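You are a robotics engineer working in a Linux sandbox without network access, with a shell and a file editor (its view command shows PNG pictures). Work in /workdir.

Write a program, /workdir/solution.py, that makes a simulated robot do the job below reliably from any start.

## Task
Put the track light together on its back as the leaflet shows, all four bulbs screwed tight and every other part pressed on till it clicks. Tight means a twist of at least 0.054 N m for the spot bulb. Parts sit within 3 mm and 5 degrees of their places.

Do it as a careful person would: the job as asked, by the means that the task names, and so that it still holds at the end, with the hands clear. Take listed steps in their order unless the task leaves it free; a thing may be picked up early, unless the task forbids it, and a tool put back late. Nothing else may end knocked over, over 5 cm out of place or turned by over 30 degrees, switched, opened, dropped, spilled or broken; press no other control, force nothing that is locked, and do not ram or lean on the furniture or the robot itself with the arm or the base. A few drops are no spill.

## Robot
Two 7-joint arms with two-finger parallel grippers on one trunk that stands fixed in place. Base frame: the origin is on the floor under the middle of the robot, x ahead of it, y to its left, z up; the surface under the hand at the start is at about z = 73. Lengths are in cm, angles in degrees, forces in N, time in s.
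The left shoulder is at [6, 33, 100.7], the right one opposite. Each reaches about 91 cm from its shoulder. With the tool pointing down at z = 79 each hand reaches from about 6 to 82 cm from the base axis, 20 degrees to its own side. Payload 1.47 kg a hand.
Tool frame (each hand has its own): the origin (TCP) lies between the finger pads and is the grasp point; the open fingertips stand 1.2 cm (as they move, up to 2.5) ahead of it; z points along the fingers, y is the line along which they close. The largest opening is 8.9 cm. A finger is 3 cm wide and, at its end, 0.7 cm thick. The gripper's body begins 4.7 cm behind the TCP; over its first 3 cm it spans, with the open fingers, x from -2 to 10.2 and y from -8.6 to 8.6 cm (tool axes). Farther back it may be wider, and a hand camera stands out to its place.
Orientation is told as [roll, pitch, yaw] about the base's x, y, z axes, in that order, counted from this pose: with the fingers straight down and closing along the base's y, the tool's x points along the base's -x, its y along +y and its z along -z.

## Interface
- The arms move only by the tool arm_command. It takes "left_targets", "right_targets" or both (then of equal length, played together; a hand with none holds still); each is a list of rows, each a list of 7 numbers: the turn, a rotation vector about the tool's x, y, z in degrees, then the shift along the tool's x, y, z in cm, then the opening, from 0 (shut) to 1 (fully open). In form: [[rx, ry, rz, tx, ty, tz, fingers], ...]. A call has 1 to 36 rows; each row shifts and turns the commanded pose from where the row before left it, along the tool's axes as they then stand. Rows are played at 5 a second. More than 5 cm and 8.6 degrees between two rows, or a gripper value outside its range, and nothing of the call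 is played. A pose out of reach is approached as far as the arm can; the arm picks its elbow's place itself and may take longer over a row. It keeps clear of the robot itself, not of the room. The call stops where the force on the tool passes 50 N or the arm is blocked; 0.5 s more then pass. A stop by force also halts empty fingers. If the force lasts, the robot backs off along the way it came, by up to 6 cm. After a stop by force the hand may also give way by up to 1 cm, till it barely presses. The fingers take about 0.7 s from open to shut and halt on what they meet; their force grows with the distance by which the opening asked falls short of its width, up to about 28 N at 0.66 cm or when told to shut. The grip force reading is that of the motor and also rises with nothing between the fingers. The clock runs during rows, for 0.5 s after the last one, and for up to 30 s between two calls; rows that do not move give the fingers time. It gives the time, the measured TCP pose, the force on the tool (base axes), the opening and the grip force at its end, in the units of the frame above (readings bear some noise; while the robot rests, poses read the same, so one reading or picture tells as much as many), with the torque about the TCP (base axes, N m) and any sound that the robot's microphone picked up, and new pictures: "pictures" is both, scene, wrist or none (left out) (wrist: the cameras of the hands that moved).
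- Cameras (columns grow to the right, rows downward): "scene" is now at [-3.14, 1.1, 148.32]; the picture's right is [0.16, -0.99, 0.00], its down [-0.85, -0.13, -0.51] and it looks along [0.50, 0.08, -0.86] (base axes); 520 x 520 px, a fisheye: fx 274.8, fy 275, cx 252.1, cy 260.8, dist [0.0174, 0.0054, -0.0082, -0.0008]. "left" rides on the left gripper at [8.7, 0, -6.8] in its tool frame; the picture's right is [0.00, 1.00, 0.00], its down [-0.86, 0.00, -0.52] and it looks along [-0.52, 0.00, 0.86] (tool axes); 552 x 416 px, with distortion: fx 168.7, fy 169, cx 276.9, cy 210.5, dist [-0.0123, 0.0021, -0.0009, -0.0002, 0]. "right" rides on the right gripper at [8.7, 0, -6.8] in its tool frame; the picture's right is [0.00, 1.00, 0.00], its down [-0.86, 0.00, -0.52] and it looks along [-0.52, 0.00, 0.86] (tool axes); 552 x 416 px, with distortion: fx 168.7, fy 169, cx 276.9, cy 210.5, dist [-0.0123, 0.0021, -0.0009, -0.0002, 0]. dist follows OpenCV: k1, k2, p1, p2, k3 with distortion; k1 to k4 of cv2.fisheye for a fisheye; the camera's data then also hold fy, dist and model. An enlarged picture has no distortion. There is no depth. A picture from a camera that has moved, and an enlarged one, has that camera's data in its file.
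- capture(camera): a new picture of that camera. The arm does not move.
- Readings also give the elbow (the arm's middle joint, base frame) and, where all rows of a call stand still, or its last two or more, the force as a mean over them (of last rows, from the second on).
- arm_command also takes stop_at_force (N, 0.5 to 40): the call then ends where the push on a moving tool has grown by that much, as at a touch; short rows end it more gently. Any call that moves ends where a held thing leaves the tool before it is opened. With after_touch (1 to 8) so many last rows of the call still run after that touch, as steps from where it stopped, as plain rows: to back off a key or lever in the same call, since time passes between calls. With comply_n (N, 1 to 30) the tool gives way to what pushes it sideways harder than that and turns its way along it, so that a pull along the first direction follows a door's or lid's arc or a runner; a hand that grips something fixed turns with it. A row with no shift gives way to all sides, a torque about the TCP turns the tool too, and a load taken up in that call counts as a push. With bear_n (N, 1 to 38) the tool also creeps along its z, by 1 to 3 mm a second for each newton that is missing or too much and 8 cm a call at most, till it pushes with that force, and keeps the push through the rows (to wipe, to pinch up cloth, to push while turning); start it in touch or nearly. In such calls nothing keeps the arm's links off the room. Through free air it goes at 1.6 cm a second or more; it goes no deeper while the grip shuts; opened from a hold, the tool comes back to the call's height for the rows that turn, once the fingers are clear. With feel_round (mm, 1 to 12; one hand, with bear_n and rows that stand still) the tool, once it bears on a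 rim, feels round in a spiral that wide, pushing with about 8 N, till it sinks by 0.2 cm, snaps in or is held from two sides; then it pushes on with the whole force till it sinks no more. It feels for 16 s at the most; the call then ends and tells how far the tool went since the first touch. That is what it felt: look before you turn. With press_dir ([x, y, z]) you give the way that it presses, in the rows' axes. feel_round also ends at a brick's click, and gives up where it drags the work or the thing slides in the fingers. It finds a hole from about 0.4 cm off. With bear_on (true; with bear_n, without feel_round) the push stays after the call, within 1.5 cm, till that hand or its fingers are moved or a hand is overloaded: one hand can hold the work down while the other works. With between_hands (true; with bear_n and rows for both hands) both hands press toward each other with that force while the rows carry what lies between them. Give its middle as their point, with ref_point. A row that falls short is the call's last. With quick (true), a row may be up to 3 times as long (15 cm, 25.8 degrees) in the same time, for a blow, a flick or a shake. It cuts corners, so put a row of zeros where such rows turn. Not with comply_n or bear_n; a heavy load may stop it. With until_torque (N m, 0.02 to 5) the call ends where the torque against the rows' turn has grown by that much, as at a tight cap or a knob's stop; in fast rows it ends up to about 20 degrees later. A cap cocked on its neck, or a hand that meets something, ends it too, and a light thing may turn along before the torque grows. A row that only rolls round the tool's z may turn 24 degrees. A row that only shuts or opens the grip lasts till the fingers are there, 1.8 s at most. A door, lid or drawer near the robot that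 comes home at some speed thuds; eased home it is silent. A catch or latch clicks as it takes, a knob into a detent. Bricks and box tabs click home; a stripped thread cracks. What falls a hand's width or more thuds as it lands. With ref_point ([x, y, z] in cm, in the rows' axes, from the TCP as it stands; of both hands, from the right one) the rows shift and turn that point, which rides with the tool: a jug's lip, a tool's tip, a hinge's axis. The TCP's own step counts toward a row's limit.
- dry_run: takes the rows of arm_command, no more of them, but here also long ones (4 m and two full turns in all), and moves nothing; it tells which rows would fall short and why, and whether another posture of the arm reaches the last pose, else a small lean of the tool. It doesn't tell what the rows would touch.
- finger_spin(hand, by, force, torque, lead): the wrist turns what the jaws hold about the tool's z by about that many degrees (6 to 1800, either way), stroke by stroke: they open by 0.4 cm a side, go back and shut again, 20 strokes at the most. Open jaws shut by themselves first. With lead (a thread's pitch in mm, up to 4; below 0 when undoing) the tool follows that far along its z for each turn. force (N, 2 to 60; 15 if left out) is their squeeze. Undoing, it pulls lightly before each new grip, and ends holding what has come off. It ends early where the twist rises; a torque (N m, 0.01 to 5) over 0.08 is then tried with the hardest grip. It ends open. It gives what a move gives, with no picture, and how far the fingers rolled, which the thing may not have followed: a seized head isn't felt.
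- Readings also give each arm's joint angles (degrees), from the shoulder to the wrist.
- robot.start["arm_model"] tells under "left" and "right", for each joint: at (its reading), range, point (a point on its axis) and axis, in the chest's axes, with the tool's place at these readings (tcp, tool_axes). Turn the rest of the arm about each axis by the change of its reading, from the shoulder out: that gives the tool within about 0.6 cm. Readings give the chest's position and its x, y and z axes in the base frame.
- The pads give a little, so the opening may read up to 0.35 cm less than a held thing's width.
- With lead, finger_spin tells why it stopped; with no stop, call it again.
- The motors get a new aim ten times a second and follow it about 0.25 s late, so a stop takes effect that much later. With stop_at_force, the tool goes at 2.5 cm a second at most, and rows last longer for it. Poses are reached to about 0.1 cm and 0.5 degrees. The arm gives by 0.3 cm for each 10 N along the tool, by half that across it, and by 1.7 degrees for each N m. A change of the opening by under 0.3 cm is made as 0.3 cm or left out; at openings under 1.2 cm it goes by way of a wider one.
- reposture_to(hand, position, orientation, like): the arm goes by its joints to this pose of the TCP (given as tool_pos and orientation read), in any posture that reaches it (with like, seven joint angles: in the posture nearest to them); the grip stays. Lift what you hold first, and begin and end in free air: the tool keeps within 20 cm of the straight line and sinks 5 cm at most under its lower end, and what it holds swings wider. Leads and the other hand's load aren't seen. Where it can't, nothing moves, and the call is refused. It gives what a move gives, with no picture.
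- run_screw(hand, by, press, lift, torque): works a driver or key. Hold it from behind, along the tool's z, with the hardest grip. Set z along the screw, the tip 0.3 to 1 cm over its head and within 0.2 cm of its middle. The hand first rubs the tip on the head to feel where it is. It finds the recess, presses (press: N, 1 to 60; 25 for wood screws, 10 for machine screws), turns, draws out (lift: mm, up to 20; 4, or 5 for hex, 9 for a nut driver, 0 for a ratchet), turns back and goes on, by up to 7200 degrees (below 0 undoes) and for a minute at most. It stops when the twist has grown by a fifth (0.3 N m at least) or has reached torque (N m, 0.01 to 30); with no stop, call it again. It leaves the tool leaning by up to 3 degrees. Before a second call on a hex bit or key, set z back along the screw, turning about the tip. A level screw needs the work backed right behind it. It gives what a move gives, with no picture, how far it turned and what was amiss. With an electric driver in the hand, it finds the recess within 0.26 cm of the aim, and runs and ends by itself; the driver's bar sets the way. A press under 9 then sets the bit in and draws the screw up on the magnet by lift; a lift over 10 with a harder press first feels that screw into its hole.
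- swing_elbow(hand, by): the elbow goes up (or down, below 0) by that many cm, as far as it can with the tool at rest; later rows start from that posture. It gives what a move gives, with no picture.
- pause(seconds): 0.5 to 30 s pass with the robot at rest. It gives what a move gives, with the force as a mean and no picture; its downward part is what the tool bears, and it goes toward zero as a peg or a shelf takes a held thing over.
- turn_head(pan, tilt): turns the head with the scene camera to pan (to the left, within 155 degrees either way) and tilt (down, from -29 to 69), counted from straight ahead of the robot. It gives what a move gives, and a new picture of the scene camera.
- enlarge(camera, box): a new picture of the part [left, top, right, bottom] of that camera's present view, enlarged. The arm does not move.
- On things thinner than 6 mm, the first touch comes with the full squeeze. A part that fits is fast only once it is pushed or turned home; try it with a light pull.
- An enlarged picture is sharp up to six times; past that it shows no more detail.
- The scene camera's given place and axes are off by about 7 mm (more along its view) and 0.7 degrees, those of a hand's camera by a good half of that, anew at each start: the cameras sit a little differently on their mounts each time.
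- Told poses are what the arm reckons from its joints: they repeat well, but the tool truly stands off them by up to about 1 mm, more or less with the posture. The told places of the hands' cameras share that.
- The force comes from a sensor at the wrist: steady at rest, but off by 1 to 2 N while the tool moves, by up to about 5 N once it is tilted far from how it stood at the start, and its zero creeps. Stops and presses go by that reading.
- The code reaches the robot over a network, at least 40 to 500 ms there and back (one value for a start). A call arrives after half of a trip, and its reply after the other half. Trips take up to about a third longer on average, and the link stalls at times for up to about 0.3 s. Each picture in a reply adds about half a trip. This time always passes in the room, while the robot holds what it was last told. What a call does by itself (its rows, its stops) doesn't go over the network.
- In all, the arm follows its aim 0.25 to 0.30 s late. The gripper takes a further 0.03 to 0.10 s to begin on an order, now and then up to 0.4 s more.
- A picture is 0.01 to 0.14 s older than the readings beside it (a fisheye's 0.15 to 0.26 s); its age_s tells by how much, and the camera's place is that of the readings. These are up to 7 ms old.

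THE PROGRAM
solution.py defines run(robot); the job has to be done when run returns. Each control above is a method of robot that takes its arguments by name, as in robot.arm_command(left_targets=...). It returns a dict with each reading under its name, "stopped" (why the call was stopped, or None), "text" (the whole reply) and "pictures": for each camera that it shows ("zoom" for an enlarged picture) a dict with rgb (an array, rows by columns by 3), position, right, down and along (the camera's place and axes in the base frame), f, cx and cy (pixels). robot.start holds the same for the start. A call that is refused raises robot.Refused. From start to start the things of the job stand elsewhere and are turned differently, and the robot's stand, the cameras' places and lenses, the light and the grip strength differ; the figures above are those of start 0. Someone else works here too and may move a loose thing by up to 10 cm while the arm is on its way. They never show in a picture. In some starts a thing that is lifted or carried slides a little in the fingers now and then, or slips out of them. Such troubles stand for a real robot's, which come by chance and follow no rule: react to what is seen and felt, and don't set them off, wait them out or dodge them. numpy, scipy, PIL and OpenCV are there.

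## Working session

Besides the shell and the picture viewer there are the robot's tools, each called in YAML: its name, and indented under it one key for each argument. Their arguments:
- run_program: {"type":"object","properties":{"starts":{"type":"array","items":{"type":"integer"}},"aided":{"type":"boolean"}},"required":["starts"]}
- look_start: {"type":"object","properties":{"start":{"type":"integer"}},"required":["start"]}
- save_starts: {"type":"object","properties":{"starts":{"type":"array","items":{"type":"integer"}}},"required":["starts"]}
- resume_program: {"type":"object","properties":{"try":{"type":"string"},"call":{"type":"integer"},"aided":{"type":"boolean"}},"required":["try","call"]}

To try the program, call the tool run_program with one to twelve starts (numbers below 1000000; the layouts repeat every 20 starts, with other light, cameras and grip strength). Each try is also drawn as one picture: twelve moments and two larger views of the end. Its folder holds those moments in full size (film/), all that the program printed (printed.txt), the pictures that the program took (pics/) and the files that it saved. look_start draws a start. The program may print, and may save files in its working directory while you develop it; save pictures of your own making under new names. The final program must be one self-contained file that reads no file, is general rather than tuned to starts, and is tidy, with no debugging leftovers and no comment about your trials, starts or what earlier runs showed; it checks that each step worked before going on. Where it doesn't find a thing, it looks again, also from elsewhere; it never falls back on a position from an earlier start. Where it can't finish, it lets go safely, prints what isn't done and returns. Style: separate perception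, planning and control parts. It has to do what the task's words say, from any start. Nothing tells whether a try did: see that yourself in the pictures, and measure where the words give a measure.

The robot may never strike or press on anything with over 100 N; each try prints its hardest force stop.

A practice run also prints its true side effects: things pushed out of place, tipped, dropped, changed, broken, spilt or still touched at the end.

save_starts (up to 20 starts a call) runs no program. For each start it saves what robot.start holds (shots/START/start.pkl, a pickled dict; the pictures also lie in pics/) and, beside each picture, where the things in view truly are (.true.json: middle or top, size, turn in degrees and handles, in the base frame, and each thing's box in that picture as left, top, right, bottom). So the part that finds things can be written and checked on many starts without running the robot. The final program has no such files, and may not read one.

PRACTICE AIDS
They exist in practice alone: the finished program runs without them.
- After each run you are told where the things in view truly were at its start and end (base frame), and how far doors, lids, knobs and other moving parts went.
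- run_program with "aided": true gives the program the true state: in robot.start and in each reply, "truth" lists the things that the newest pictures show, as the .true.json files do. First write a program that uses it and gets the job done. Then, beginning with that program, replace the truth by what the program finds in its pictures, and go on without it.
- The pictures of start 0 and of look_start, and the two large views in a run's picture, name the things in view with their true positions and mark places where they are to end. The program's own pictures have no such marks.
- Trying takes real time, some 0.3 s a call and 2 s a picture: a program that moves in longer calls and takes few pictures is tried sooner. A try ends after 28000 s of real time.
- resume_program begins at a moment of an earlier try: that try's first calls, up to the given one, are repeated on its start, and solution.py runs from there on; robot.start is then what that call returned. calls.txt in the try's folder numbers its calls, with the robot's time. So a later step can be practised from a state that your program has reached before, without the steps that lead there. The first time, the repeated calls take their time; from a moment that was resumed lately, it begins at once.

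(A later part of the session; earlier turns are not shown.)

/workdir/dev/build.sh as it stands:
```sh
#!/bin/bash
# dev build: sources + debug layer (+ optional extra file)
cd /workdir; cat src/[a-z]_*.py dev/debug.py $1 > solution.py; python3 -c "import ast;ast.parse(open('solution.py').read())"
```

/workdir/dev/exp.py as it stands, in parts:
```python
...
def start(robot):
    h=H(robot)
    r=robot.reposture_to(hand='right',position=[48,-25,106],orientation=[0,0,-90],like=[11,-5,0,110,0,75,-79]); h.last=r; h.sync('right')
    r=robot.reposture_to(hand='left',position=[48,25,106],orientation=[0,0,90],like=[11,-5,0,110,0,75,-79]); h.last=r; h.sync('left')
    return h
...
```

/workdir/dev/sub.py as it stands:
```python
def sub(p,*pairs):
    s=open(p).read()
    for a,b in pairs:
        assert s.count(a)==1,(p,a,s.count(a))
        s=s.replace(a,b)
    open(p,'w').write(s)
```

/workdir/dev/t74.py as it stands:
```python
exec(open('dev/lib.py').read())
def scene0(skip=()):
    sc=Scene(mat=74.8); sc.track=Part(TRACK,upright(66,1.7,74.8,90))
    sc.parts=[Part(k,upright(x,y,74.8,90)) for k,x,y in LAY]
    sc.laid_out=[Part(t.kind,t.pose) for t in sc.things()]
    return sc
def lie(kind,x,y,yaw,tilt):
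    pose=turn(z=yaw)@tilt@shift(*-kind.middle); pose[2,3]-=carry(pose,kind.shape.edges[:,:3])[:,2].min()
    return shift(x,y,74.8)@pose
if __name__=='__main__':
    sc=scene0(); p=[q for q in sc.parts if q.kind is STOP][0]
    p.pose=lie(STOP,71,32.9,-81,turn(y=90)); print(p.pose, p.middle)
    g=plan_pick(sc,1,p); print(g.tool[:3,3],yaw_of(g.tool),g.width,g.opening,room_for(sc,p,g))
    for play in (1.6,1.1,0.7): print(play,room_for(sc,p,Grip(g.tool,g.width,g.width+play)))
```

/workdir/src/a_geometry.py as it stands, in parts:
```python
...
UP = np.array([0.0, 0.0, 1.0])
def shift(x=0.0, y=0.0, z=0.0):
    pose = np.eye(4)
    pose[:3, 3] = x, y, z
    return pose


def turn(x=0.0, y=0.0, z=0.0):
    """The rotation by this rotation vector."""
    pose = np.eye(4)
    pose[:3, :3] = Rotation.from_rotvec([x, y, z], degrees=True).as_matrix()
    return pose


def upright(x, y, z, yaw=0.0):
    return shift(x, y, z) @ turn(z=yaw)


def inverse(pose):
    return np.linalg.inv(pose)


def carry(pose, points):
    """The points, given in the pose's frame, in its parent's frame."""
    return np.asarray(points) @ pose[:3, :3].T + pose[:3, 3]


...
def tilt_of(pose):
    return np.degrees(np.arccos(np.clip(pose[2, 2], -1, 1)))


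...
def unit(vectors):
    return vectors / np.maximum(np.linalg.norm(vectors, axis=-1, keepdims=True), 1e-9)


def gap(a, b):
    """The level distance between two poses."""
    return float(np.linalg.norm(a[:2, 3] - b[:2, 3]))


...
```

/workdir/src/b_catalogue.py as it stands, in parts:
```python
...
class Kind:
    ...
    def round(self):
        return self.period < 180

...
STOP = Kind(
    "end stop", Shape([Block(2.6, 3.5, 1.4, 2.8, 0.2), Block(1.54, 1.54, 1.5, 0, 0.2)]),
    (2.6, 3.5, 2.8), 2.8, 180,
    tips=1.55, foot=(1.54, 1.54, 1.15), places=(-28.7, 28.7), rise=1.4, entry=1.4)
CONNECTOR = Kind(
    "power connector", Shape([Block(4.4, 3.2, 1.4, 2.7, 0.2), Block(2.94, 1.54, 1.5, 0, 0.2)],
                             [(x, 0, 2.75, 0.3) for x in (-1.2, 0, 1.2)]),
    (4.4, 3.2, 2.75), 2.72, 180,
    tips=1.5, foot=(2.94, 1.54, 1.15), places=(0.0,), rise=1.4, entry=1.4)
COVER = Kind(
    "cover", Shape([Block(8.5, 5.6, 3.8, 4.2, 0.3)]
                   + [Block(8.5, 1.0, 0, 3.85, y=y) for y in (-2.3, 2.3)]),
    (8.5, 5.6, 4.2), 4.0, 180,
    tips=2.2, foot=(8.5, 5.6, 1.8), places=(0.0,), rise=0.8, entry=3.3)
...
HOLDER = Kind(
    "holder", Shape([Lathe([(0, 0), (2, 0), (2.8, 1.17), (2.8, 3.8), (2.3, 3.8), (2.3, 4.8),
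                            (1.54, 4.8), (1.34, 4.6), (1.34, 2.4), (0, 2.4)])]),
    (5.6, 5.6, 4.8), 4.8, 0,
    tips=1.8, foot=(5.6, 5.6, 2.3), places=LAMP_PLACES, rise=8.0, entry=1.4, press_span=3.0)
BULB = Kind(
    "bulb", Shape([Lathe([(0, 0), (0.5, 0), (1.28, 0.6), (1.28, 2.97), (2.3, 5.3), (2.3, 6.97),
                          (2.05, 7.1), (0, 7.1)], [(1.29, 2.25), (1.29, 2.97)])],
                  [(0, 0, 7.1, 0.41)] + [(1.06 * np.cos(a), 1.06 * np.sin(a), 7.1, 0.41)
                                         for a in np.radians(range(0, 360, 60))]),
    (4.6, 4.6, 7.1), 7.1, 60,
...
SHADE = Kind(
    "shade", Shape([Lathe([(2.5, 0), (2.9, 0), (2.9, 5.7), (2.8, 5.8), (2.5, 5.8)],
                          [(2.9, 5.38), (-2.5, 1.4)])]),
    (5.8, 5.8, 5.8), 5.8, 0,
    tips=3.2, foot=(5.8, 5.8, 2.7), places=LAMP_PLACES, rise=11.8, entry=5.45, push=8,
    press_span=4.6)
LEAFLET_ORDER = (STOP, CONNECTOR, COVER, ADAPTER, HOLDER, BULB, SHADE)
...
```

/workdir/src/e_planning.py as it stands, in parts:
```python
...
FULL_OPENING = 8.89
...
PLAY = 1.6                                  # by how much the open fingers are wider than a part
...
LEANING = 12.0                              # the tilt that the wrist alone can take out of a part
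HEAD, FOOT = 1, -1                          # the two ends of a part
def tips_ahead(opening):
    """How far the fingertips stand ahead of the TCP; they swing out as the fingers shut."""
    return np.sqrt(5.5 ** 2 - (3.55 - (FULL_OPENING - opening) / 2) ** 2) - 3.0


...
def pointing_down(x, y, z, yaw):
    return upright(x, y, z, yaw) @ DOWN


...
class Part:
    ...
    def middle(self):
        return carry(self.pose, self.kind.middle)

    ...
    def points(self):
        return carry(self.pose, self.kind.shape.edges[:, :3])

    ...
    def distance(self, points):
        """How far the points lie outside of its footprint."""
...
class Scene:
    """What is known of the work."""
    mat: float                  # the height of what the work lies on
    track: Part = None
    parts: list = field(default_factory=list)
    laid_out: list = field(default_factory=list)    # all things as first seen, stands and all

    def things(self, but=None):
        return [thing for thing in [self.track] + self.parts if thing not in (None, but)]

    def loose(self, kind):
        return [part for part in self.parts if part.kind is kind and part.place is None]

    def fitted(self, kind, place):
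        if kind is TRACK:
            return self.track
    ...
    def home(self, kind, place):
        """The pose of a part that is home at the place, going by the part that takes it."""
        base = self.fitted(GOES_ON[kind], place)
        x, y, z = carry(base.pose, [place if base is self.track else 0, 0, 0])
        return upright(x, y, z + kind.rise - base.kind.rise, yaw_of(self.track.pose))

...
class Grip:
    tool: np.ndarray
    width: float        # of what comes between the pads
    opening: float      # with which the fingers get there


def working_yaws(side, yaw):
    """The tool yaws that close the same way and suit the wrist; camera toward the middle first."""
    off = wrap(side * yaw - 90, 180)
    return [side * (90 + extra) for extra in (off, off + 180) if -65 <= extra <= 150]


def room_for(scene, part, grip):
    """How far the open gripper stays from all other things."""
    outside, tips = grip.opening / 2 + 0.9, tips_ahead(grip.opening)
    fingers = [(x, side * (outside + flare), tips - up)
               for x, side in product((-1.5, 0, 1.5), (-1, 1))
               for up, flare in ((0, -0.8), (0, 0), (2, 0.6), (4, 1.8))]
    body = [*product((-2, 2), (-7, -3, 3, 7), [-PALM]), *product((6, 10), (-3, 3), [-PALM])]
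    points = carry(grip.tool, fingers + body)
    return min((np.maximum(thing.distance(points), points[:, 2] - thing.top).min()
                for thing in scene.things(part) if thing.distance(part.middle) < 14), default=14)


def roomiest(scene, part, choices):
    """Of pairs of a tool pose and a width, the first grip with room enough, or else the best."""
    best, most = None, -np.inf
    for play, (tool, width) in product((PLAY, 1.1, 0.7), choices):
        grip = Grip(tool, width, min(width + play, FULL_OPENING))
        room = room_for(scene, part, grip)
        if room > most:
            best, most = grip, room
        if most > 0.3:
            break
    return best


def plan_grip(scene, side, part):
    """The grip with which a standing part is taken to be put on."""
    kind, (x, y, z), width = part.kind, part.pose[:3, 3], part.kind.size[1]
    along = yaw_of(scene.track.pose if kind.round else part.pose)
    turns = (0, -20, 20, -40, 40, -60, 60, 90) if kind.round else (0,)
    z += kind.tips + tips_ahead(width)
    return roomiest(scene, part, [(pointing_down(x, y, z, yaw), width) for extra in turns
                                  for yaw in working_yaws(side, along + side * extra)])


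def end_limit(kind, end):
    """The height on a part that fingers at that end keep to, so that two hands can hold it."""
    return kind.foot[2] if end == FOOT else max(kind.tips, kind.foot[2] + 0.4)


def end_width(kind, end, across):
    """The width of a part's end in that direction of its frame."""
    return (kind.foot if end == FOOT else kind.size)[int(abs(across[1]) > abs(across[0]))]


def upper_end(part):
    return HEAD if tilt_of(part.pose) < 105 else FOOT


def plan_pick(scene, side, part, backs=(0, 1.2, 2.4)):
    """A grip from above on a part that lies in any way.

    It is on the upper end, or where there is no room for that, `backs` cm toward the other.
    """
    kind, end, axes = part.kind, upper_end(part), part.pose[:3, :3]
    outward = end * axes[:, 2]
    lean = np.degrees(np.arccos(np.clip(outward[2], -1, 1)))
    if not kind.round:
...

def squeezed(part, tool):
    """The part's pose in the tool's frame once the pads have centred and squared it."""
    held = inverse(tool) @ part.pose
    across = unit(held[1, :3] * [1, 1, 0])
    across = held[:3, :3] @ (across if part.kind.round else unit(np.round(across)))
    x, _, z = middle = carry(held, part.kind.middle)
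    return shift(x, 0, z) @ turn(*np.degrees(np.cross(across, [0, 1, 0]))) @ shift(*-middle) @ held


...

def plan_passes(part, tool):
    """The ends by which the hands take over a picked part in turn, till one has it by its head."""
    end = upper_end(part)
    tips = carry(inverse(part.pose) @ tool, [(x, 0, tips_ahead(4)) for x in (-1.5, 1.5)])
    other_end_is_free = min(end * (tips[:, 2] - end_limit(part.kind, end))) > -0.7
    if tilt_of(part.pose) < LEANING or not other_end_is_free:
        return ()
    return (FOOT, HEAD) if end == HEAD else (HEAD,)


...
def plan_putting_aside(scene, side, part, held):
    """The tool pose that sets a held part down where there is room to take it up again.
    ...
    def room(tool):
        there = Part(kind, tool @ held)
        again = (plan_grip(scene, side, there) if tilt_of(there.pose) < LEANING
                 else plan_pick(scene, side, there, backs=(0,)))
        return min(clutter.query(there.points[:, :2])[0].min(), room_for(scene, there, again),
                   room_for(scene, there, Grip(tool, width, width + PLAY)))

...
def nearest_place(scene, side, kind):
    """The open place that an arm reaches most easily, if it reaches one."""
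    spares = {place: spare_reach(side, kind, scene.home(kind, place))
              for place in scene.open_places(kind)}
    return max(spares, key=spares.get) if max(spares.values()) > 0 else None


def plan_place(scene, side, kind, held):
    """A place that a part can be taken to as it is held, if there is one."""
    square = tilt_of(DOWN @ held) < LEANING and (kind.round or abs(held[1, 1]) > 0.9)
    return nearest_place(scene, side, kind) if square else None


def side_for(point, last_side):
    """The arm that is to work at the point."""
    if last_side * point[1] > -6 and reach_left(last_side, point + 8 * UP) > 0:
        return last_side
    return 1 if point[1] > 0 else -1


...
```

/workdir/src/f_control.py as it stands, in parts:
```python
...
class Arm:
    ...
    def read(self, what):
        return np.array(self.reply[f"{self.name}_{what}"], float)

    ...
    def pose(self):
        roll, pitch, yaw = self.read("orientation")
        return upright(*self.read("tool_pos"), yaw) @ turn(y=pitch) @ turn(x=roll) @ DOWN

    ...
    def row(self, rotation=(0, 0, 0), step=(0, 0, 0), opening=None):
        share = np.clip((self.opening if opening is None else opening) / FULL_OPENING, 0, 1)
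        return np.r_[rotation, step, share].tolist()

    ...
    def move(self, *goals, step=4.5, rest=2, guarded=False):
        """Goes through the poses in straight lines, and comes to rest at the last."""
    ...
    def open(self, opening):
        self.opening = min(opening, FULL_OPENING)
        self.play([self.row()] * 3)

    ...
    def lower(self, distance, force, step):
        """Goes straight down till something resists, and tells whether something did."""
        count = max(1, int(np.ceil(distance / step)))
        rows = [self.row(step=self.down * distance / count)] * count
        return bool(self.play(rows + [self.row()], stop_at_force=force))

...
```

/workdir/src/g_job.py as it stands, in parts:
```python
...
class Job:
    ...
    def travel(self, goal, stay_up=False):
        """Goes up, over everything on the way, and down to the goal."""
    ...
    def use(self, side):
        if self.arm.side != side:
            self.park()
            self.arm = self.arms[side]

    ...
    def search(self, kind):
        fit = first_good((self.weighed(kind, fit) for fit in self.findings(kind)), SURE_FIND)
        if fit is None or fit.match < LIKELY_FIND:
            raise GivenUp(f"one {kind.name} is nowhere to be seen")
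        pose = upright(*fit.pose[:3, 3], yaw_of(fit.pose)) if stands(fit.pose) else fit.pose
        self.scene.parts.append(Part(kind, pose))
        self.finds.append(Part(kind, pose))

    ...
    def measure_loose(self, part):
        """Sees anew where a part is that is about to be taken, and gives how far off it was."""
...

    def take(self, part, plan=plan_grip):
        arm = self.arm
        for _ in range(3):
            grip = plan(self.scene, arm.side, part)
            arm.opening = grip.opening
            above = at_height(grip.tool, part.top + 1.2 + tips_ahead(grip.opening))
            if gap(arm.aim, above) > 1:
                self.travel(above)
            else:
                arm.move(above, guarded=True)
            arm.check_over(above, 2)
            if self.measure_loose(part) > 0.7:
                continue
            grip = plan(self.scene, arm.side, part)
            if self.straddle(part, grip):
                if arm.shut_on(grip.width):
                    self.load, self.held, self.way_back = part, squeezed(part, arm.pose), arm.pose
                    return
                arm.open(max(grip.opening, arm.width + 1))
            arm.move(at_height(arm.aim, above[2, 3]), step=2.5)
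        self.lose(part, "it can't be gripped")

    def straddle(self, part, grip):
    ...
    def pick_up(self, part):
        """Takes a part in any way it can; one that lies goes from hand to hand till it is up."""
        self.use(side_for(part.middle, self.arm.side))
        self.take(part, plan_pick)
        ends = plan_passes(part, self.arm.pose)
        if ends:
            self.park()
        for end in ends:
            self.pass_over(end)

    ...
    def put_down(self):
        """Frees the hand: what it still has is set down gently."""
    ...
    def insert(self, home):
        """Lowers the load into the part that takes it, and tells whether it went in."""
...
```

```bash
cd /workdir; cat > dev/troom.py <<'EOF'
import sys
src=open('dev/t74.py').read().split("if __name__")[0]; exec(src)
ORDER=list(LEAFLET_ORDER)
def staged(kind):
    sc=scene0()
    for k in ORDER[:ORDER.index(kind)]:
        for p,pl in zip([q for q in sc.parts if q.kind is k],k.places):
            p.pose=sc.home(k,pl); p.place=pl
    return sc
def study(kind,n,seed=0,show=False):
    rng=np.random.default_rng(seed); out=[]
    tilts={'up':turn(),'down':turn(y=180),'sideY':turn(y=108 if kind is BULB else 90),'sideX':turn(x=90),'leanY':turn(y=25),'leanX':turn(x=45)}
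    if kind.round: tilts={k:tilts[k] for k in ('up','down','sideY')}
    for name,tilt in tilts.items():
        rooms=[]
        while len(rooms)<n:
            sc=staged(kind); ps=sc.loose(kind); p=ps[rng.integers(len(ps))]
            a=rng.uniform(0,6.283); x,y=p.middle[:2]+rng.uniform(2,9)*np.array([np.cos(a),np.sin(a)])
            if not(42<x<73.5 and -40.5<y<43.5): continue
            p.pose=lie(kind,x,y,rng.uniform(0,360),tilt)
            if min(t.distance(p.points).min() for t in sc.things(p))<0.1: continue
            side=1 if y>0 else -1; g=plan_pick(sc,side,p); r=room_for(sc,p,g); rooms.append(r)
            if show and r<0.1: print('   ',name,p.middle.round(1),p.pose[:3,2].round(2),round(r,2),g.width)
        rooms=np.array(rooms); out.append('%s %.0f/%.0f%%'%(name,100*(rooms<0.1).mean(),100*(rooms<-0.3).mean()))
    print(kind.name,' '.join(out),flush=True)
if __name__=='__main__':
    study(STOP,150); 
    for k in ORDER[1:]: study(k,40)
EOF
time python3 dev/troom.py
```

```text
end stop up 8/3% down 7/1% sideY 9/4% sideX 6/3% leanY 5/2% leanX 6/3%
power connector up 2/0% down 2/0% sideY 10/0% sideX 15/5% leanY 5/5% leanX 12/2%
cover up 0/0% down 12/10% sideY 0/0% sideX 8/2% leanY 8/2% leanX 5/0%
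adapter up 8/8% down 0/0% sideY 30/25% sideX 42/35% leanY 25/8% leanX 25/12%
holder up 2/0% down 0/0% sideY 18/15%
bulb up 0/0% down 0/0% sideY 10/8%
shade up 0/0% down 0/0% sideY 15/10%
real	0m21.990s
user	0m22.021s
sys	0m0.092s
```

```bash
cd /workdir
cat > /tmp/e.py <<'EOF'
import sys; sys.path.insert(0, 'dev')
from sub import sub
s = open('src/e_planning.py').read()
a = s.index('def plan_pick('); b = s.index('def squeezed(')
s = s[:a] + '''def grips_from_above(side, tips, across, width, end=None):
    """The grips with the fingertips about a point, closing in that direction."""
    return [Grip(pointing_down(*tips + tips_ahead(width) * UP, yaw), width, end=end)
            for yaw in working_yaws(side, np.degrees(np.arctan2(-across[0], across[1])))]


def end_grips(side, part, back=0.0):
    """Grips across the upper end of a part that lies in any way, or `back` cm off it."""
    kind, end, axes = part.kind, upper_end(part), part.pose[:3, :3]
    outward = end * axes[:, 2]
    lean = np.degrees(np.arccos(np.clip(outward[2], -1, 1)))
    if not kind.round:
        level = min(np.abs(axes[2, :2])) + 0.15
        closings = [axis for axis in axes.T[1::-1] if abs(axis[2]) < level]
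        closings = closings[:1] if (kind, end) == (COVER, FOOT) else closings   # its ends are open
    elif lean > LEANING:
        closings = [np.cross(UP, outward)]
    else:
        closings = [] if back else [turn(z=yaw)[:3, 0] for yaw in range(0, 180, 30)]
    grips = []
    for across in closings:
        aside = unit(np.cross(across, UP))
        aside *= np.sign(aside @ outward) or 1
        # The fingers' inner corner goes as deep as gives the pads the most to hold.
        deeper = np.cos(np.radians(lean)) * aside - np.sin(np.radians(lean)) * UP
        corner = (carry(part.pose, end_limit(kind, end) * UP)
                  + np.interp(lean, (0, 50, 90), (-1.5, 0.4, 0.8)) * deeper)
        tips = corner + (1.5 - back) * aside
        tips[2] = max(tips[2], part.bottom + 0.35)
        width = end_width(kind, HEAD if back and lean > LEANING else end, across @ axes)
        grips += grips_from_above(side, tips, across, width, None if back else end)
    return grips


def lengthwise_grips(side, part):
    """Grips that shut on the head and the foot of a part that lies level."""
    along, width = part.pose[:3, 2], part.kind.size[2]
    if abs(tilt_of(part.pose) - 90) > LEANING or width + PLAY > FULL_OPENING:
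        return []
    spots = [part.middle + off * np.cross(along, UP) - 0.9 * UP for off in (0, 1, -1)]
    return [grip for tips in spots for grip in grips_from_above(side, tips, along, width)]


def plan_pick(scene, side, part):
    """A grip on a part that lies in any way: on its upper end, or else wherever there is room."""
    on_end = abs(part.pose[2, 2]) > np.cos(np.radians(LEANING))
    backs = (0, 1.2, -1.2) if on_end else (0, 1.2, 2.4)
    grips = [grip for back in backs for grip in end_grips(side, part, back)]
    return roomiest(scene, part, grips + lengthwise_grips(side, part))


''' + s[b:]
open('src/e_planning.py', 'w').write(s)
sub('src/e_planning.py',
('''    laid_out: list = field(default_factory=list)    # all things as first seen, stands and all
''', '''    laid_out: list = field(default_factory=list)    # all things as first seen, stands and all
    failed_grips: list = field(default_factory=list)    # since a part was last taken
'''),
('''    width: float        # of what comes between the pads
    opening: float      # with which the fingers get there
''', '''    width: float                    # of what comes between the pads
    opening: float = FULL_OPENING   # with which the fingers get there
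    end: int = None                 # the end that is held, if the other stays free for a hand

    def is_like(self, other):
        return gap(self.tool, other.tool) < 0.7 and abs(self.tool[:3, 1] @ other.tool[:3, 1]) > 0.97
'''),
('''    """How far the open gripper stays from all other things."""
''', '''    """How far the open gripper stays from all other things; below 0 where such a grip failed."""
'''),
('''    return min((np.maximum(thing.distance(points), points[:, 2] - thing.top).min()
                for thing in scene.things(part) if thing.distance(part.middle) < 14), default=14)
''', '''    room = min((np.maximum(thing.distance(points), points[:, 2] - thing.top).min()
                for thing in scene.things(part) if thing.distance(part.middle) < 14), default=14)
    failures = sum(grip.is_like(failed) for failed in scene.failed_grips)
    return min(room, 0) - 0.3 * failures if failures else room
'''),
('''def roomiest(scene, part, choices):
    """Of pairs of a tool pose and a width, the first grip with room enough, or else the best."""
    best, most = None, -np.inf
    for play, (tool, width) in product((PLAY, 1.1, 0.7), choices):
        grip = Grip(tool, width, min(width + play, FULL_OPENING))
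''', '''def roomiest(scene, part, grips):
    """The first of the grips with room enough, or else the best, with the opening for it."""
    best, most = None, -np.inf
    for play, grip in product((PLAY, 1.1, 0.7), grips):
        grip = replace(grip, opening=min(grip.width + play, FULL_OPENING))
'''),
('''    return roomiest(scene, part, [(pointing_down(x, y, z, yaw), width) for extra in turns
''', '''    return roomiest(scene, part, [Grip(pointing_down(x, y, z, yaw), width) for extra in turns
'''),
('''[int(abs(across[1]) > abs(across[0]))]''', '''[np.argmax(np.abs(across))]'''),
('''    across = unit(held[1, :3] * [1, 1, 0])
    across = held[:3, :3] @ (across if part.kind.round else unit(np.round(across)))
''', '''    across = held[1, :3]
    on_round_side = part.kind.round and abs(across[2]) < 0.7
    across = held[:3, :3] @ unit(across * [1, 1, 0] if on_round_side else np.round(across))
'''),
('''def plan_passes(part, tool):
    """The ends by which the hands take over a picked part in turn, till one has it by its head."""
    end = upper_end(part)
    tips = carry(inverse(part.pose) @ tool, [(x, 0, tips_ahead(4)) for x in (-1.5, 1.5)])
    other_end_is_free = min(end * (tips[:, 2] - end_limit(part.kind, end))) > -0.7
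    if tilt_of(part.pose) < LEANING or not other_end_is_free:
        return ()
    return (FOOT, HEAD) if end == HEAD else (HEAD,)
''', '''def plan_passes(part, grip):
    """The ends by which the hands take over a picked part in turn, till one has it by its head."""
    if tilt_of(part.pose) < LEANING or grip.end is None:
        return ()
    return (FOOT, HEAD) if grip.end == HEAD else (HEAD,)
'''),
('''                 else plan_pick(scene, side, there, backs=(0,)))
''', '''                 else roomiest(scene, there, end_grips(side, there)))
'''),
('''    return nearest_place(scene, side, kind) if square else None
''', '''    return nearest_place(scene, side, kind) if square and abs(held[0, 3]) < 0.7 else None
'''))
sub('src/g_job.py',
('''    def take(self, part, plan=plan_grip):
        arm = self.arm
''', '''    def take(self, part, plan=plan_grip):
        """Grips a loose part as planned, and gives the grip that has worked."""
        arm = self.arm
'''),
('''arm.pose), arm.pose
                    return
                arm.open(max(grip.opening, arm.width + 1))
''', '''arm.pose), arm.pose
                    self.scene.failed_grips.clear()
                    return grip
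                arm.open(max(grip.opening, arm.width + 1))
            self.scene.failed_grips.append(grip)
'''),
('''        self.take(part, plan_pick)
        ends = plan_passes(part, self.arm.pose)
''', '''        grip = self.take(part, plan_pick)
        ends = plan_passes(part, grip)
'''))
EOF
python3 /tmp/e.py; awk 'length>100' src/*.py; python3 dev/t74.py; time python3 dev/troom.py
```

```text
[[ 0.     0.988  0.156 70.781]
 [-0.     0.156 -0.988 34.283]
 [-1.     0.     0.    76.1  ]
 [ 0.     0.     0.     1.   ]] [71.  32.9 76.1]
[71.    32.9   77.677] -171.00000000000003 2.8 4.4 2.1282667586998167
1.6 2.1282667586998167
1.1 2.089158142439765
0.7 2.0578712494317064
end stop up 2/0% down 1/0% sideY 4/1% sideX 1/0% leanY 5/2% leanX 6/3%
power connector up 0/0% down 0/0% sideY 2/0% sideX 2/0% leanY 5/5% leanX 12/2%
cover up 0/0% down 12/5% sideY 0/0% sideX 2/0% leanY 8/2% leanX 5/0%
adapter up 5/2% down 0/0% sideY 30/25% sideX 42/35% leanY 25/8% leanX 25/12%
holder up 2/0% down 0/0% sideY 2/0%
bulb up 0/0% down 0/0% sideY 10/8%
shade up 0/0% down 0/0% sideY 2/0%
real	0m23.090s
user	0m23.174s
sys	0m0.071s
```

```bash
cd /workdir; python3 -c "
exec(open('dev/troom.py').read().split('if __name__==\'__main__\'')[0])
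study(STOP,150,show=True)"
```

```text
    up [ 68.1 -30.3  76.2] [0. 0. 1.] -0.05 3.5
    up [64.8 34.7 76.2] [0. 0. 1.] -0.25 3.5
    up [ 68.5 -37.3  76.2] [0. 0. 1.] 0.01 3.5
    down [63.8 34.6 76.2] [-0.  0. -1.] 0.06 1.54
    sideY [ 68.3 -34.9  76.1] [-0.92  0.39  0.  ] -0.06 3.5
    sideY [ 68.6 -36.6  76.1] [-0.65  0.76  0.  ] -0.21 2.8
    sideY [64.9 34.9 76.1] [0.42 0.91 0.  ] -0.37 2.8
    sideY [63.5 34.9 76.1] [-0.55 -0.84  0.  ] -0.09 2.8
    sideY [65.2 35.6 76.1] [-0.23 -0.97  0.  ] -0.19 3.5
    sideY [66.2 34.6 76.1] [ 0.67 -0.74  0.  ] 0.08 2.8
    sideX [ 63.4 -30.9  76.6] [-0.95  0.32  0.  ] 0.03 2.8
    leanY [67.1 37.5 76.3] [-0.05  0.42  0.91] -0.22 3.5
    leanY [ 68.7 -37.3  76.3] [ 0.03 -0.42  0.91] -0.65 3.5
    leanY [64.1 34.8 76.3] [-0.15 -0.39  0.91] -0.3 3.5
    leanY [67.2 40.2 76.3] [-0.08  0.42  0.91] -0.4 3.5
    leanY [70.  31.4 76.3] [-0.12  0.4   0.91] -0.56 3.5
    leanY [67.1 37.3 76.3] [-0.2  -0.37  0.91] -0.22 3.5
    leanY [ 69.1 -38.7  76.3] [-0.21  0.37  0.91] -0.21 3.5
    leanX [ 68.5 -39.   76.2] [-0.01 -0.71  0.71] -0.78 2.6
    leanX [ 68.4 -32.9  76.2] [ 0.13 -0.7   0.71] -0.73 2.6
    leanX [ 68.1 -35.5  76.2] [ 0.07 -0.7   0.71] -0.81 2.6
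    leanX [69.4 32.8 76.2] [-0.06 -0.7   0.71] -0.08 2.6
    leanX [65.5 34.3 76.2] [-0.69 -0.14  0.71] -0.43 2.6
    leanX [ 68.5 -30.7  76.2] [0.58 0.41 0.71] -0.07 2.6
    leanX [ 70.  -27.6  76.2] [-0.06 -0.7   0.71] -0.27 2.6
    leanX [ 68.4 -33.8  76.2] [-0.2  -0.68  0.71] -0.8 2.6
    leanX [67.  38.4 76.2] [-0.01  0.71  0.71] -0.11 2.6
end stop up 2/0% down 1/0% sideY 4/1% sideX 1/0% leanY 5/2% leanX 6/3%
```

```bash
cd /workdir; cat > dev/x_74.py <<'EOF'


# ---- dev: resume of 031_start74 with the right stop already on
LEAFLET_ORDER = (STOP, CONNECTOR)
_survey = Job.survey
def _sv(job):
    for a in job.arms.values(): a.move(shift(z=10) @ a.aim)
    _survey(job); sc = job.scene
    sc.parts = [p for p in sc.parts if p.kind is not STOP]
    sc.parts += [Part(STOP, sc.home(STOP, -28.7), -28.7), Part(STOP, upright(70.8, 39.2, sc.mat, 90))]
    sc.laid_out += [Part(STOP, upright(70.8, y, sc.mat, 90)) for y in (39.2, -35.8)]
Job.survey = _sv
EOF
cat > dev/x_make.py <<'EOF'


# ---- dev: makeshift grips forced once on toppled or standing parts
import os as _os, re as _re
_n = int(_re.search(r'start(\d+)', _os.getcwd())[1]); _rng = np.random.default_rng(_n)
_kind, _how, _force = [(STOP, 'p', 'len'), (CONNECTOR, 'p', 'len'), (STOP, None, 1.2), (STOP, 'r', 'len'), (COVER, 'r', 'len'),
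                       (CONNECTOR, None, -1.2), (HOLDER, 'p', 'len'), (SHADE, 'p', 'len')][_n % 8]
LEAFLET_ORDER = {STOP: (STOP,), CONNECTOR: (CONNECTOR,), COVER: (CONNECTOR, COVER)}.get(_kind, ())
_survey = Job.survey; _plan_pick = plan_pick
def _forced(scene, side, part):
    g = lengthwise_grips(side, part) if _force == 'len' else end_grips(side, part, _force)
    if not g: print('TEST no forced grip; tilt', tilt_of(part.pose))
    return roomiest(scene, part, g) if g else _plan_pick(scene, side, part)
def _sv(job):
    _survey(job); sc = job.scene; kind = _kind
    part = max(sc.loose(kind), key=lambda p: p.middle[1]); side = 1 if part.middle[1] > 0 else -1
    job.use(side); arm = job.arm
    if _how:
        job.take(part)
        p = {STOP: (70.5, 38), CONNECTOR: (62.5, 38.5), COVER: (66, -36)}.get(kind, (58.5, 11.5))
        if kind in (HOLDER, SHADE): p = (69.5, 38.5) if False else part.middle[:2]
        t0 = pointing_down(p[0], p[1], sc.mat + kind.tips + 2.4, arm.side * 90)
        job.travel(shift(z=9) @ t0, stay_up=True)
        cands = [t0 @ (turn(y=s * 60) if _how == 'p' else turn(x=s * 60)) for s in (1, -1)]
        t1 = max(cands, key=lambda t: t[2, 0] if _how == 'p' else t[0, 2]); clear = 0.3 if _how == 'p' else 2.5
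        arm.move(shift(z=9) @ t1); arm.lower(9 - clear, 4, 0.6)
        job.load = None
        arm.open(arm.width + 0.5); arm.open(arm.width + 1); arm.play([arm.row()] * 2)
        arm.move(shift(z=9) @ t1); arm.move(shift(z=11) @ t0)
        sc.parts.remove(part); job.lost_at = np.r_[p, sc.mat]
        job.search(kind); part = sc.parts[-1]
    job.use(side_for(part.middle, job.arm.side))
    g = job.take(part, _forced)
    print('TEST', kind.name, 'tilt %.0f' % tilt_of(part.pose), 'grip', g.width, g.end, 'passes', plan_passes(part, g), 'place', plan_place(sc, job.arm.side, kind, job.held) if kind in (STOP, CONNECTOR) else '-')
    job.way_back = plan_putting_aside(sc, job.arm.side, part, job.held); job.put_down()
    print('TEST put at', part.middle.round(1), 'tilt %.0f' % tilt_of(part.pose), 'seen off by %.2f' % job.measure_loose(part))
Job.survey = _sv
EOF
dev/build.sh dev/x_74.py
```

```text
(no output)
```

resume_program:
  try: "031_start74"
  call: 80

```text
start 74: the program ran to its end; ended at 166 s after 0 calls; force stops 0; side effects: none; picture: runs/032_start74/film.png
truly, at the start (base frame, cm): end stop middle [70.8, 39.2, 76.2], turned -90.0 degrees; track adapter middle [54.5, 25.7, 78.8], turned -90.0 degrees; track adapter middle [54.5, -13.3, 78.8], turned -90.0 degrees; track adapter middle [54.5, -22.3, 78.8], turned -90.0 degrees; end stop middle [70.8, -35.8, 76.2], turned -90.0 degrees; lamp holder middle [45.5, 16.9, 77.2], turned -90.0 degrees; lamp holder middle [45.5, -4.1, 77.2], turned -90.0 degrees; power connector middle [63.0, 39.2, 76.2], turned -90.0 degrees; lamp holder middle [45.5, -13.5, 77.2], turned -90.0 degrees; spot bulb middle [45.5, 35.2, 78.3], turned -90.0 degrees; connector cover middle [63.5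, -36.6, 76.9], turned -90.0 degrees; spot bulb middle [45.5, -22.8, 78.3], turned -90.0 degrees; spot bulb middle [45.5, -31.8, 78.3], turned -90.0 degrees; lamp shade middle [54.5, 35.2, 77.7], turned -90.0 degrees; track adapter middle [54.5, 16.7, 78.8], turned -90.0 degrees; lamp shade middle [54.5, -3.8, 77.7], turned -90.0 degrees
truly, at the end (base frame, cm): end stop middle [71.0, 32.9, 76.1], turned -81.0 degrees; track adapter middle [54.5, 25.7, 78.8], turned -90.0 degrees; track adapter middle [54.5, -13.3, 78.8], turned -90.0 degrees; track adapter middle [54.5, -22.3, 78.8], turned -90.0 degrees; end stop middle [66.0, -27.0, 77.6], turned -90.0 degrees; lamp holder middle [45.5, 16.9, 77.2], turned -90.0 degrees; lamp holder middle [45.5, -4.1, 77.2], turned -90.0 degrees; power connector middle [63.0, 39.2, 76.2], turned -90.0 degrees; lamp holder middle [45.5, -13.5, 77.2], turned -90.0 degrees; spot bulb middle [45.5, 35.2, 78.3], turned -90.0 degrees; connector cover middle [63.5, -36.6, 76.9], turned -90.0 degrees; spot bulb middle [45.5, -22.8, 78.3], turned -90.0 degrees; spot bulb middle [45.5, -31.8, 78.3], turned -90.0 degrees; lamp shade middle [54.5, 35.2, 77.7], turned -90.0 degrees; track adapter middle [54.5, 16.7, 78.8], turned -90.0 degrees; lamp shade middle [54.5, -3.8, 77.7], turned -90.0 degrees
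0 Traceback (most recent call last):
  File "solution.py", line 1971, in run
    try: _run(_Proxy(robot))
         ~~~~^^^^^^^^^^^^^^^
  File "solution.py", line 1868, in run
    job = Job(robot)
  File "solution.py", line 1407, in __init__
    self.arms = {1: Arm(robot, "left"), -1: Arm(robot, "right")}
                    ~~~^^^^^^^^^^^^^^^
  File "solution.py", line 1200, in __init__
    self.lens = robot.start["pictures"][name]
                ~~~~~~~~~~~~~~~~~~~~~~~^^^^^^
KeyError: 'left'

cpu 0 []
```

```bash
cd /workdir; cat >> dev/x_74.py <<'EOF'
_run2 = run
class _R:
    def __init__(s, r):
        s.r = r; s.start = dict(r.pause(seconds=0.5))
        s.start['pictures'] = {n: r.capture(camera=n)['pictures'][n] for n in ('left', 'right')}
    def __getattr__(s, n): return getattr(s.r, n)
def run(robot): _run2(_R(robot))
EOF
sed -i 's/for a in job.arms.values(): a.move(shift(z=10) @ a.aim)/a = job.arms[1]; a.move(shift(-8, 0, 12) @ a.aim)/' dev/x_74.py; dev/build.sh dev/x_74.py
```

```text
(no output)
```

resume_program:
  try: "031_start74"
  call: 80

```text
start 74: the program ran to its end; ended at 505 s after 152 calls; force stops 0; side effects: none; picture: runs/033_start74/film.png
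truly, at the start (base frame, cm): end stop middle [70.8, 39.2, 76.2], turned -90.0 degrees; track adapter middle [54.5, 25.7, 78.8], turned -90.0 degrees; track adapter middle [54.5, -13.3, 78.8], turned -90.0 degrees; track adapter middle [54.5, -22.3, 78.8], turned -90.0 degrees; end stop middle [70.8, -35.8, 76.2], turned -90.0 degrees; lamp holder middle [45.5, 16.9, 77.2], turned -90.0 degrees; lamp holder middle [45.5, -4.1, 77.2], turned -90.0 degrees; power connector middle [63.0, 39.2, 76.2], turned -90.0 degrees; lamp holder middle [45.5, -13.5, 77.2], turned -90.0 degrees; spot bulb middle [45.5, 35.2, 78.3], turned -90.0 degrees; connector cover middle [63.5, -36.6, 76.9], turned -90.0 degrees; spot bulb middle [45.5, -22.8, 78.3], turned -90.0 degrees; spot bulb middle [45.5, -31.8, 78.3], turned -90.0 degrees; lamp shade middle [54.5, 35.2, 77.7], turned -90.0 degrees; track adapter middle [54.5, 16.7, 78.8], turned -90.0 degrees; lamp shade middle [54.5, -3.8, 77.7], turned -90.0 degrees
truly, at the end (base frame, cm): end stop middle [66.0, 30.4, 77.6], turned -90.0 degrees; track adapter middle [54.5, 25.7, 78.8], turned -90.0 degrees; track adapter middle [54.5, -13.3, 78.8], turned -90.0 degrees; track adapter middle [54.5, -22.3, 78.8], turned -90.0 degrees; end stop middle [66.0, -27.0, 77.6], turned -90.0 degrees; lamp holder middle [45.5, 16.9, 77.2], turned -90.0 degrees; lamp holder middle [45.5, -4.1, 77.2], turned -90.0 degrees; power connector middle [66.0, 1.7, 77.6], turned -90.0 degrees; lamp holder middle [45.5, -13.5, 77.2], turned -90.0 degrees; spot bulb middle [45.5, 35.2, 78.3], turned -90.0 degrees; connector cover middle [63.5, -36.6, 76.9], turned -90.0 degrees; spot bulb middle [45.5, -22.8, 78.3], turned -90.0 degrees; spot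 bulb middle [45.5, -31.8, 78.3], turned -90.0 degrees; lamp shade middle [54.5, 35.2, 77.7], turned -90.0 degrees; track adapter middle [54.5, 16.7, 78.8], turned -90.0 degrees; lamp shade middle [54.5, -3.8, 77.7], turned -90.0 degrees
293 end stop: it isn't where it was
505 The track light is put together.
cpu 69 []
```

```bash
cd /workdir && ls && wc -l src/*.py && cat dev/build.sh && cat dev/x_make.py
```

```text
dev
pics
runs
shots
solution.py
src
start0
  229 src/a_geometry.py
   91 src/b_catalogue.py
  184 src/c_view.py
  207 src/d_detect.py
  461 src/e_planning.py
  217 src/f_control.py
  492 src/g_job.py
 1881 total
#!/bin/bash
# dev build: sources + debug layer (+ optional extra file)
cd /workdir; cat src/[a-z]_*.py dev/debug.py $1 > solution.py; python3 -c "import ast;ast.parse(open('solution.py').read())"


# ---- dev: makeshift grips forced once on toppled or standing parts
import os as _os, re as _re
_n = int(_re.search(r'start(\d+)', _os.getcwd())[1]); _rng = np.random.default_rng(_n)
_kind, _how, _force = [(STOP, 'p', 'len'), (CONNECTOR, 'p', 'len'), (STOP, None, 1.2), (STOP, 'r', 'len'), (COVER, 'r', 'len'),
                       (CONNECTOR, None, -1.2), (HOLDER, 'p', 'len'), (SHADE, 'p', 'len')][_n % 8]
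LEAFLET_ORDER = {STOP: (STOP,), CONNECTOR: (CONNECTOR,), COVER: (CONNECTOR, COVER)}.get(_kind, ())
_survey = Job.survey; _plan_pick = plan_pick
def _forced(scene, side, part):
    g = lengthwise_grips(side, part) if _force == 'len' else end_grips(side, part, _force)
    if not g: print('TEST no forced grip; tilt', tilt_of(part.pose))
    return roomiest(scene, part, g) if g else _plan_pick(scene, side, part)
def _sv(job):
    _survey(job); sc = job.scene; kind = _kind
    part = max(sc.loose(kind), key=lambda p: p.middle[1]); side = 1 if part.middle[1] > 0 else -1
    job.use(side); arm = job.arm
    if _how:
        job.take(part)
        p = {STOP: (70.5, 38), CONNECTOR: (62.5, 38.5), COVER: (66, -36)}.get(kind, (58.5, 11.5))
        if kind in (HOLDER, SHADE): p = (69.5, 38.5) if False else part.middle[:2]
        t0 = pointing_down(p[0], p[1], sc.mat + kind.tips + 2.4, arm.side * 90)
        job.travel(shift(z=9) @ t0, stay_up=True)
        cands = [t0 @ (turn(y=s * 60) if _how == 'p' else turn(x=s * 60)) for s in (1, -1)]
        t1 = max(cands, key=lambda t: t[2, 0] if _how == 'p' else t[0, 2]); clear = 0.3 if _how == 'p' else 2.5
        arm.move(shift(z=9) @ t1); arm.lower(9 - clear, 4, 0.6)
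        job.load = None
        arm.open(arm.width + 0.5); arm.open(arm.width + 1); arm.play([arm.row()] * 2)
        arm.move(shift(z=9) @ t1); arm.move(shift(z=11) @ t0)
        sc.parts.remove(part); job.lost_at = np.r_[p, sc.mat]
        job.search(kind); part = sc.parts[-1]
    job.use(side_for(part.middle, job.arm.side))
    g = job.take(part, _forced)
    print('TEST', kind.name, 'tilt %.0f' % tilt_of(part.pose), 'grip', g.width, g.end, 'passes', plan_passes(part, g), 'place', plan_place(sc, job.arm.side, kind, job.held) if kind in (STOP, CONNECTOR) else '-')
    job.way_back = plan_putting_aside(sc, job.arm.side, part, job.held); job.put_down()
    print('TEST put at', part.middle.round(1), 'tilt %.0f' % tilt_of(part.pose), 'seen off by %.2f' % job.measure_loose(part))
Job.survey = _sv
```

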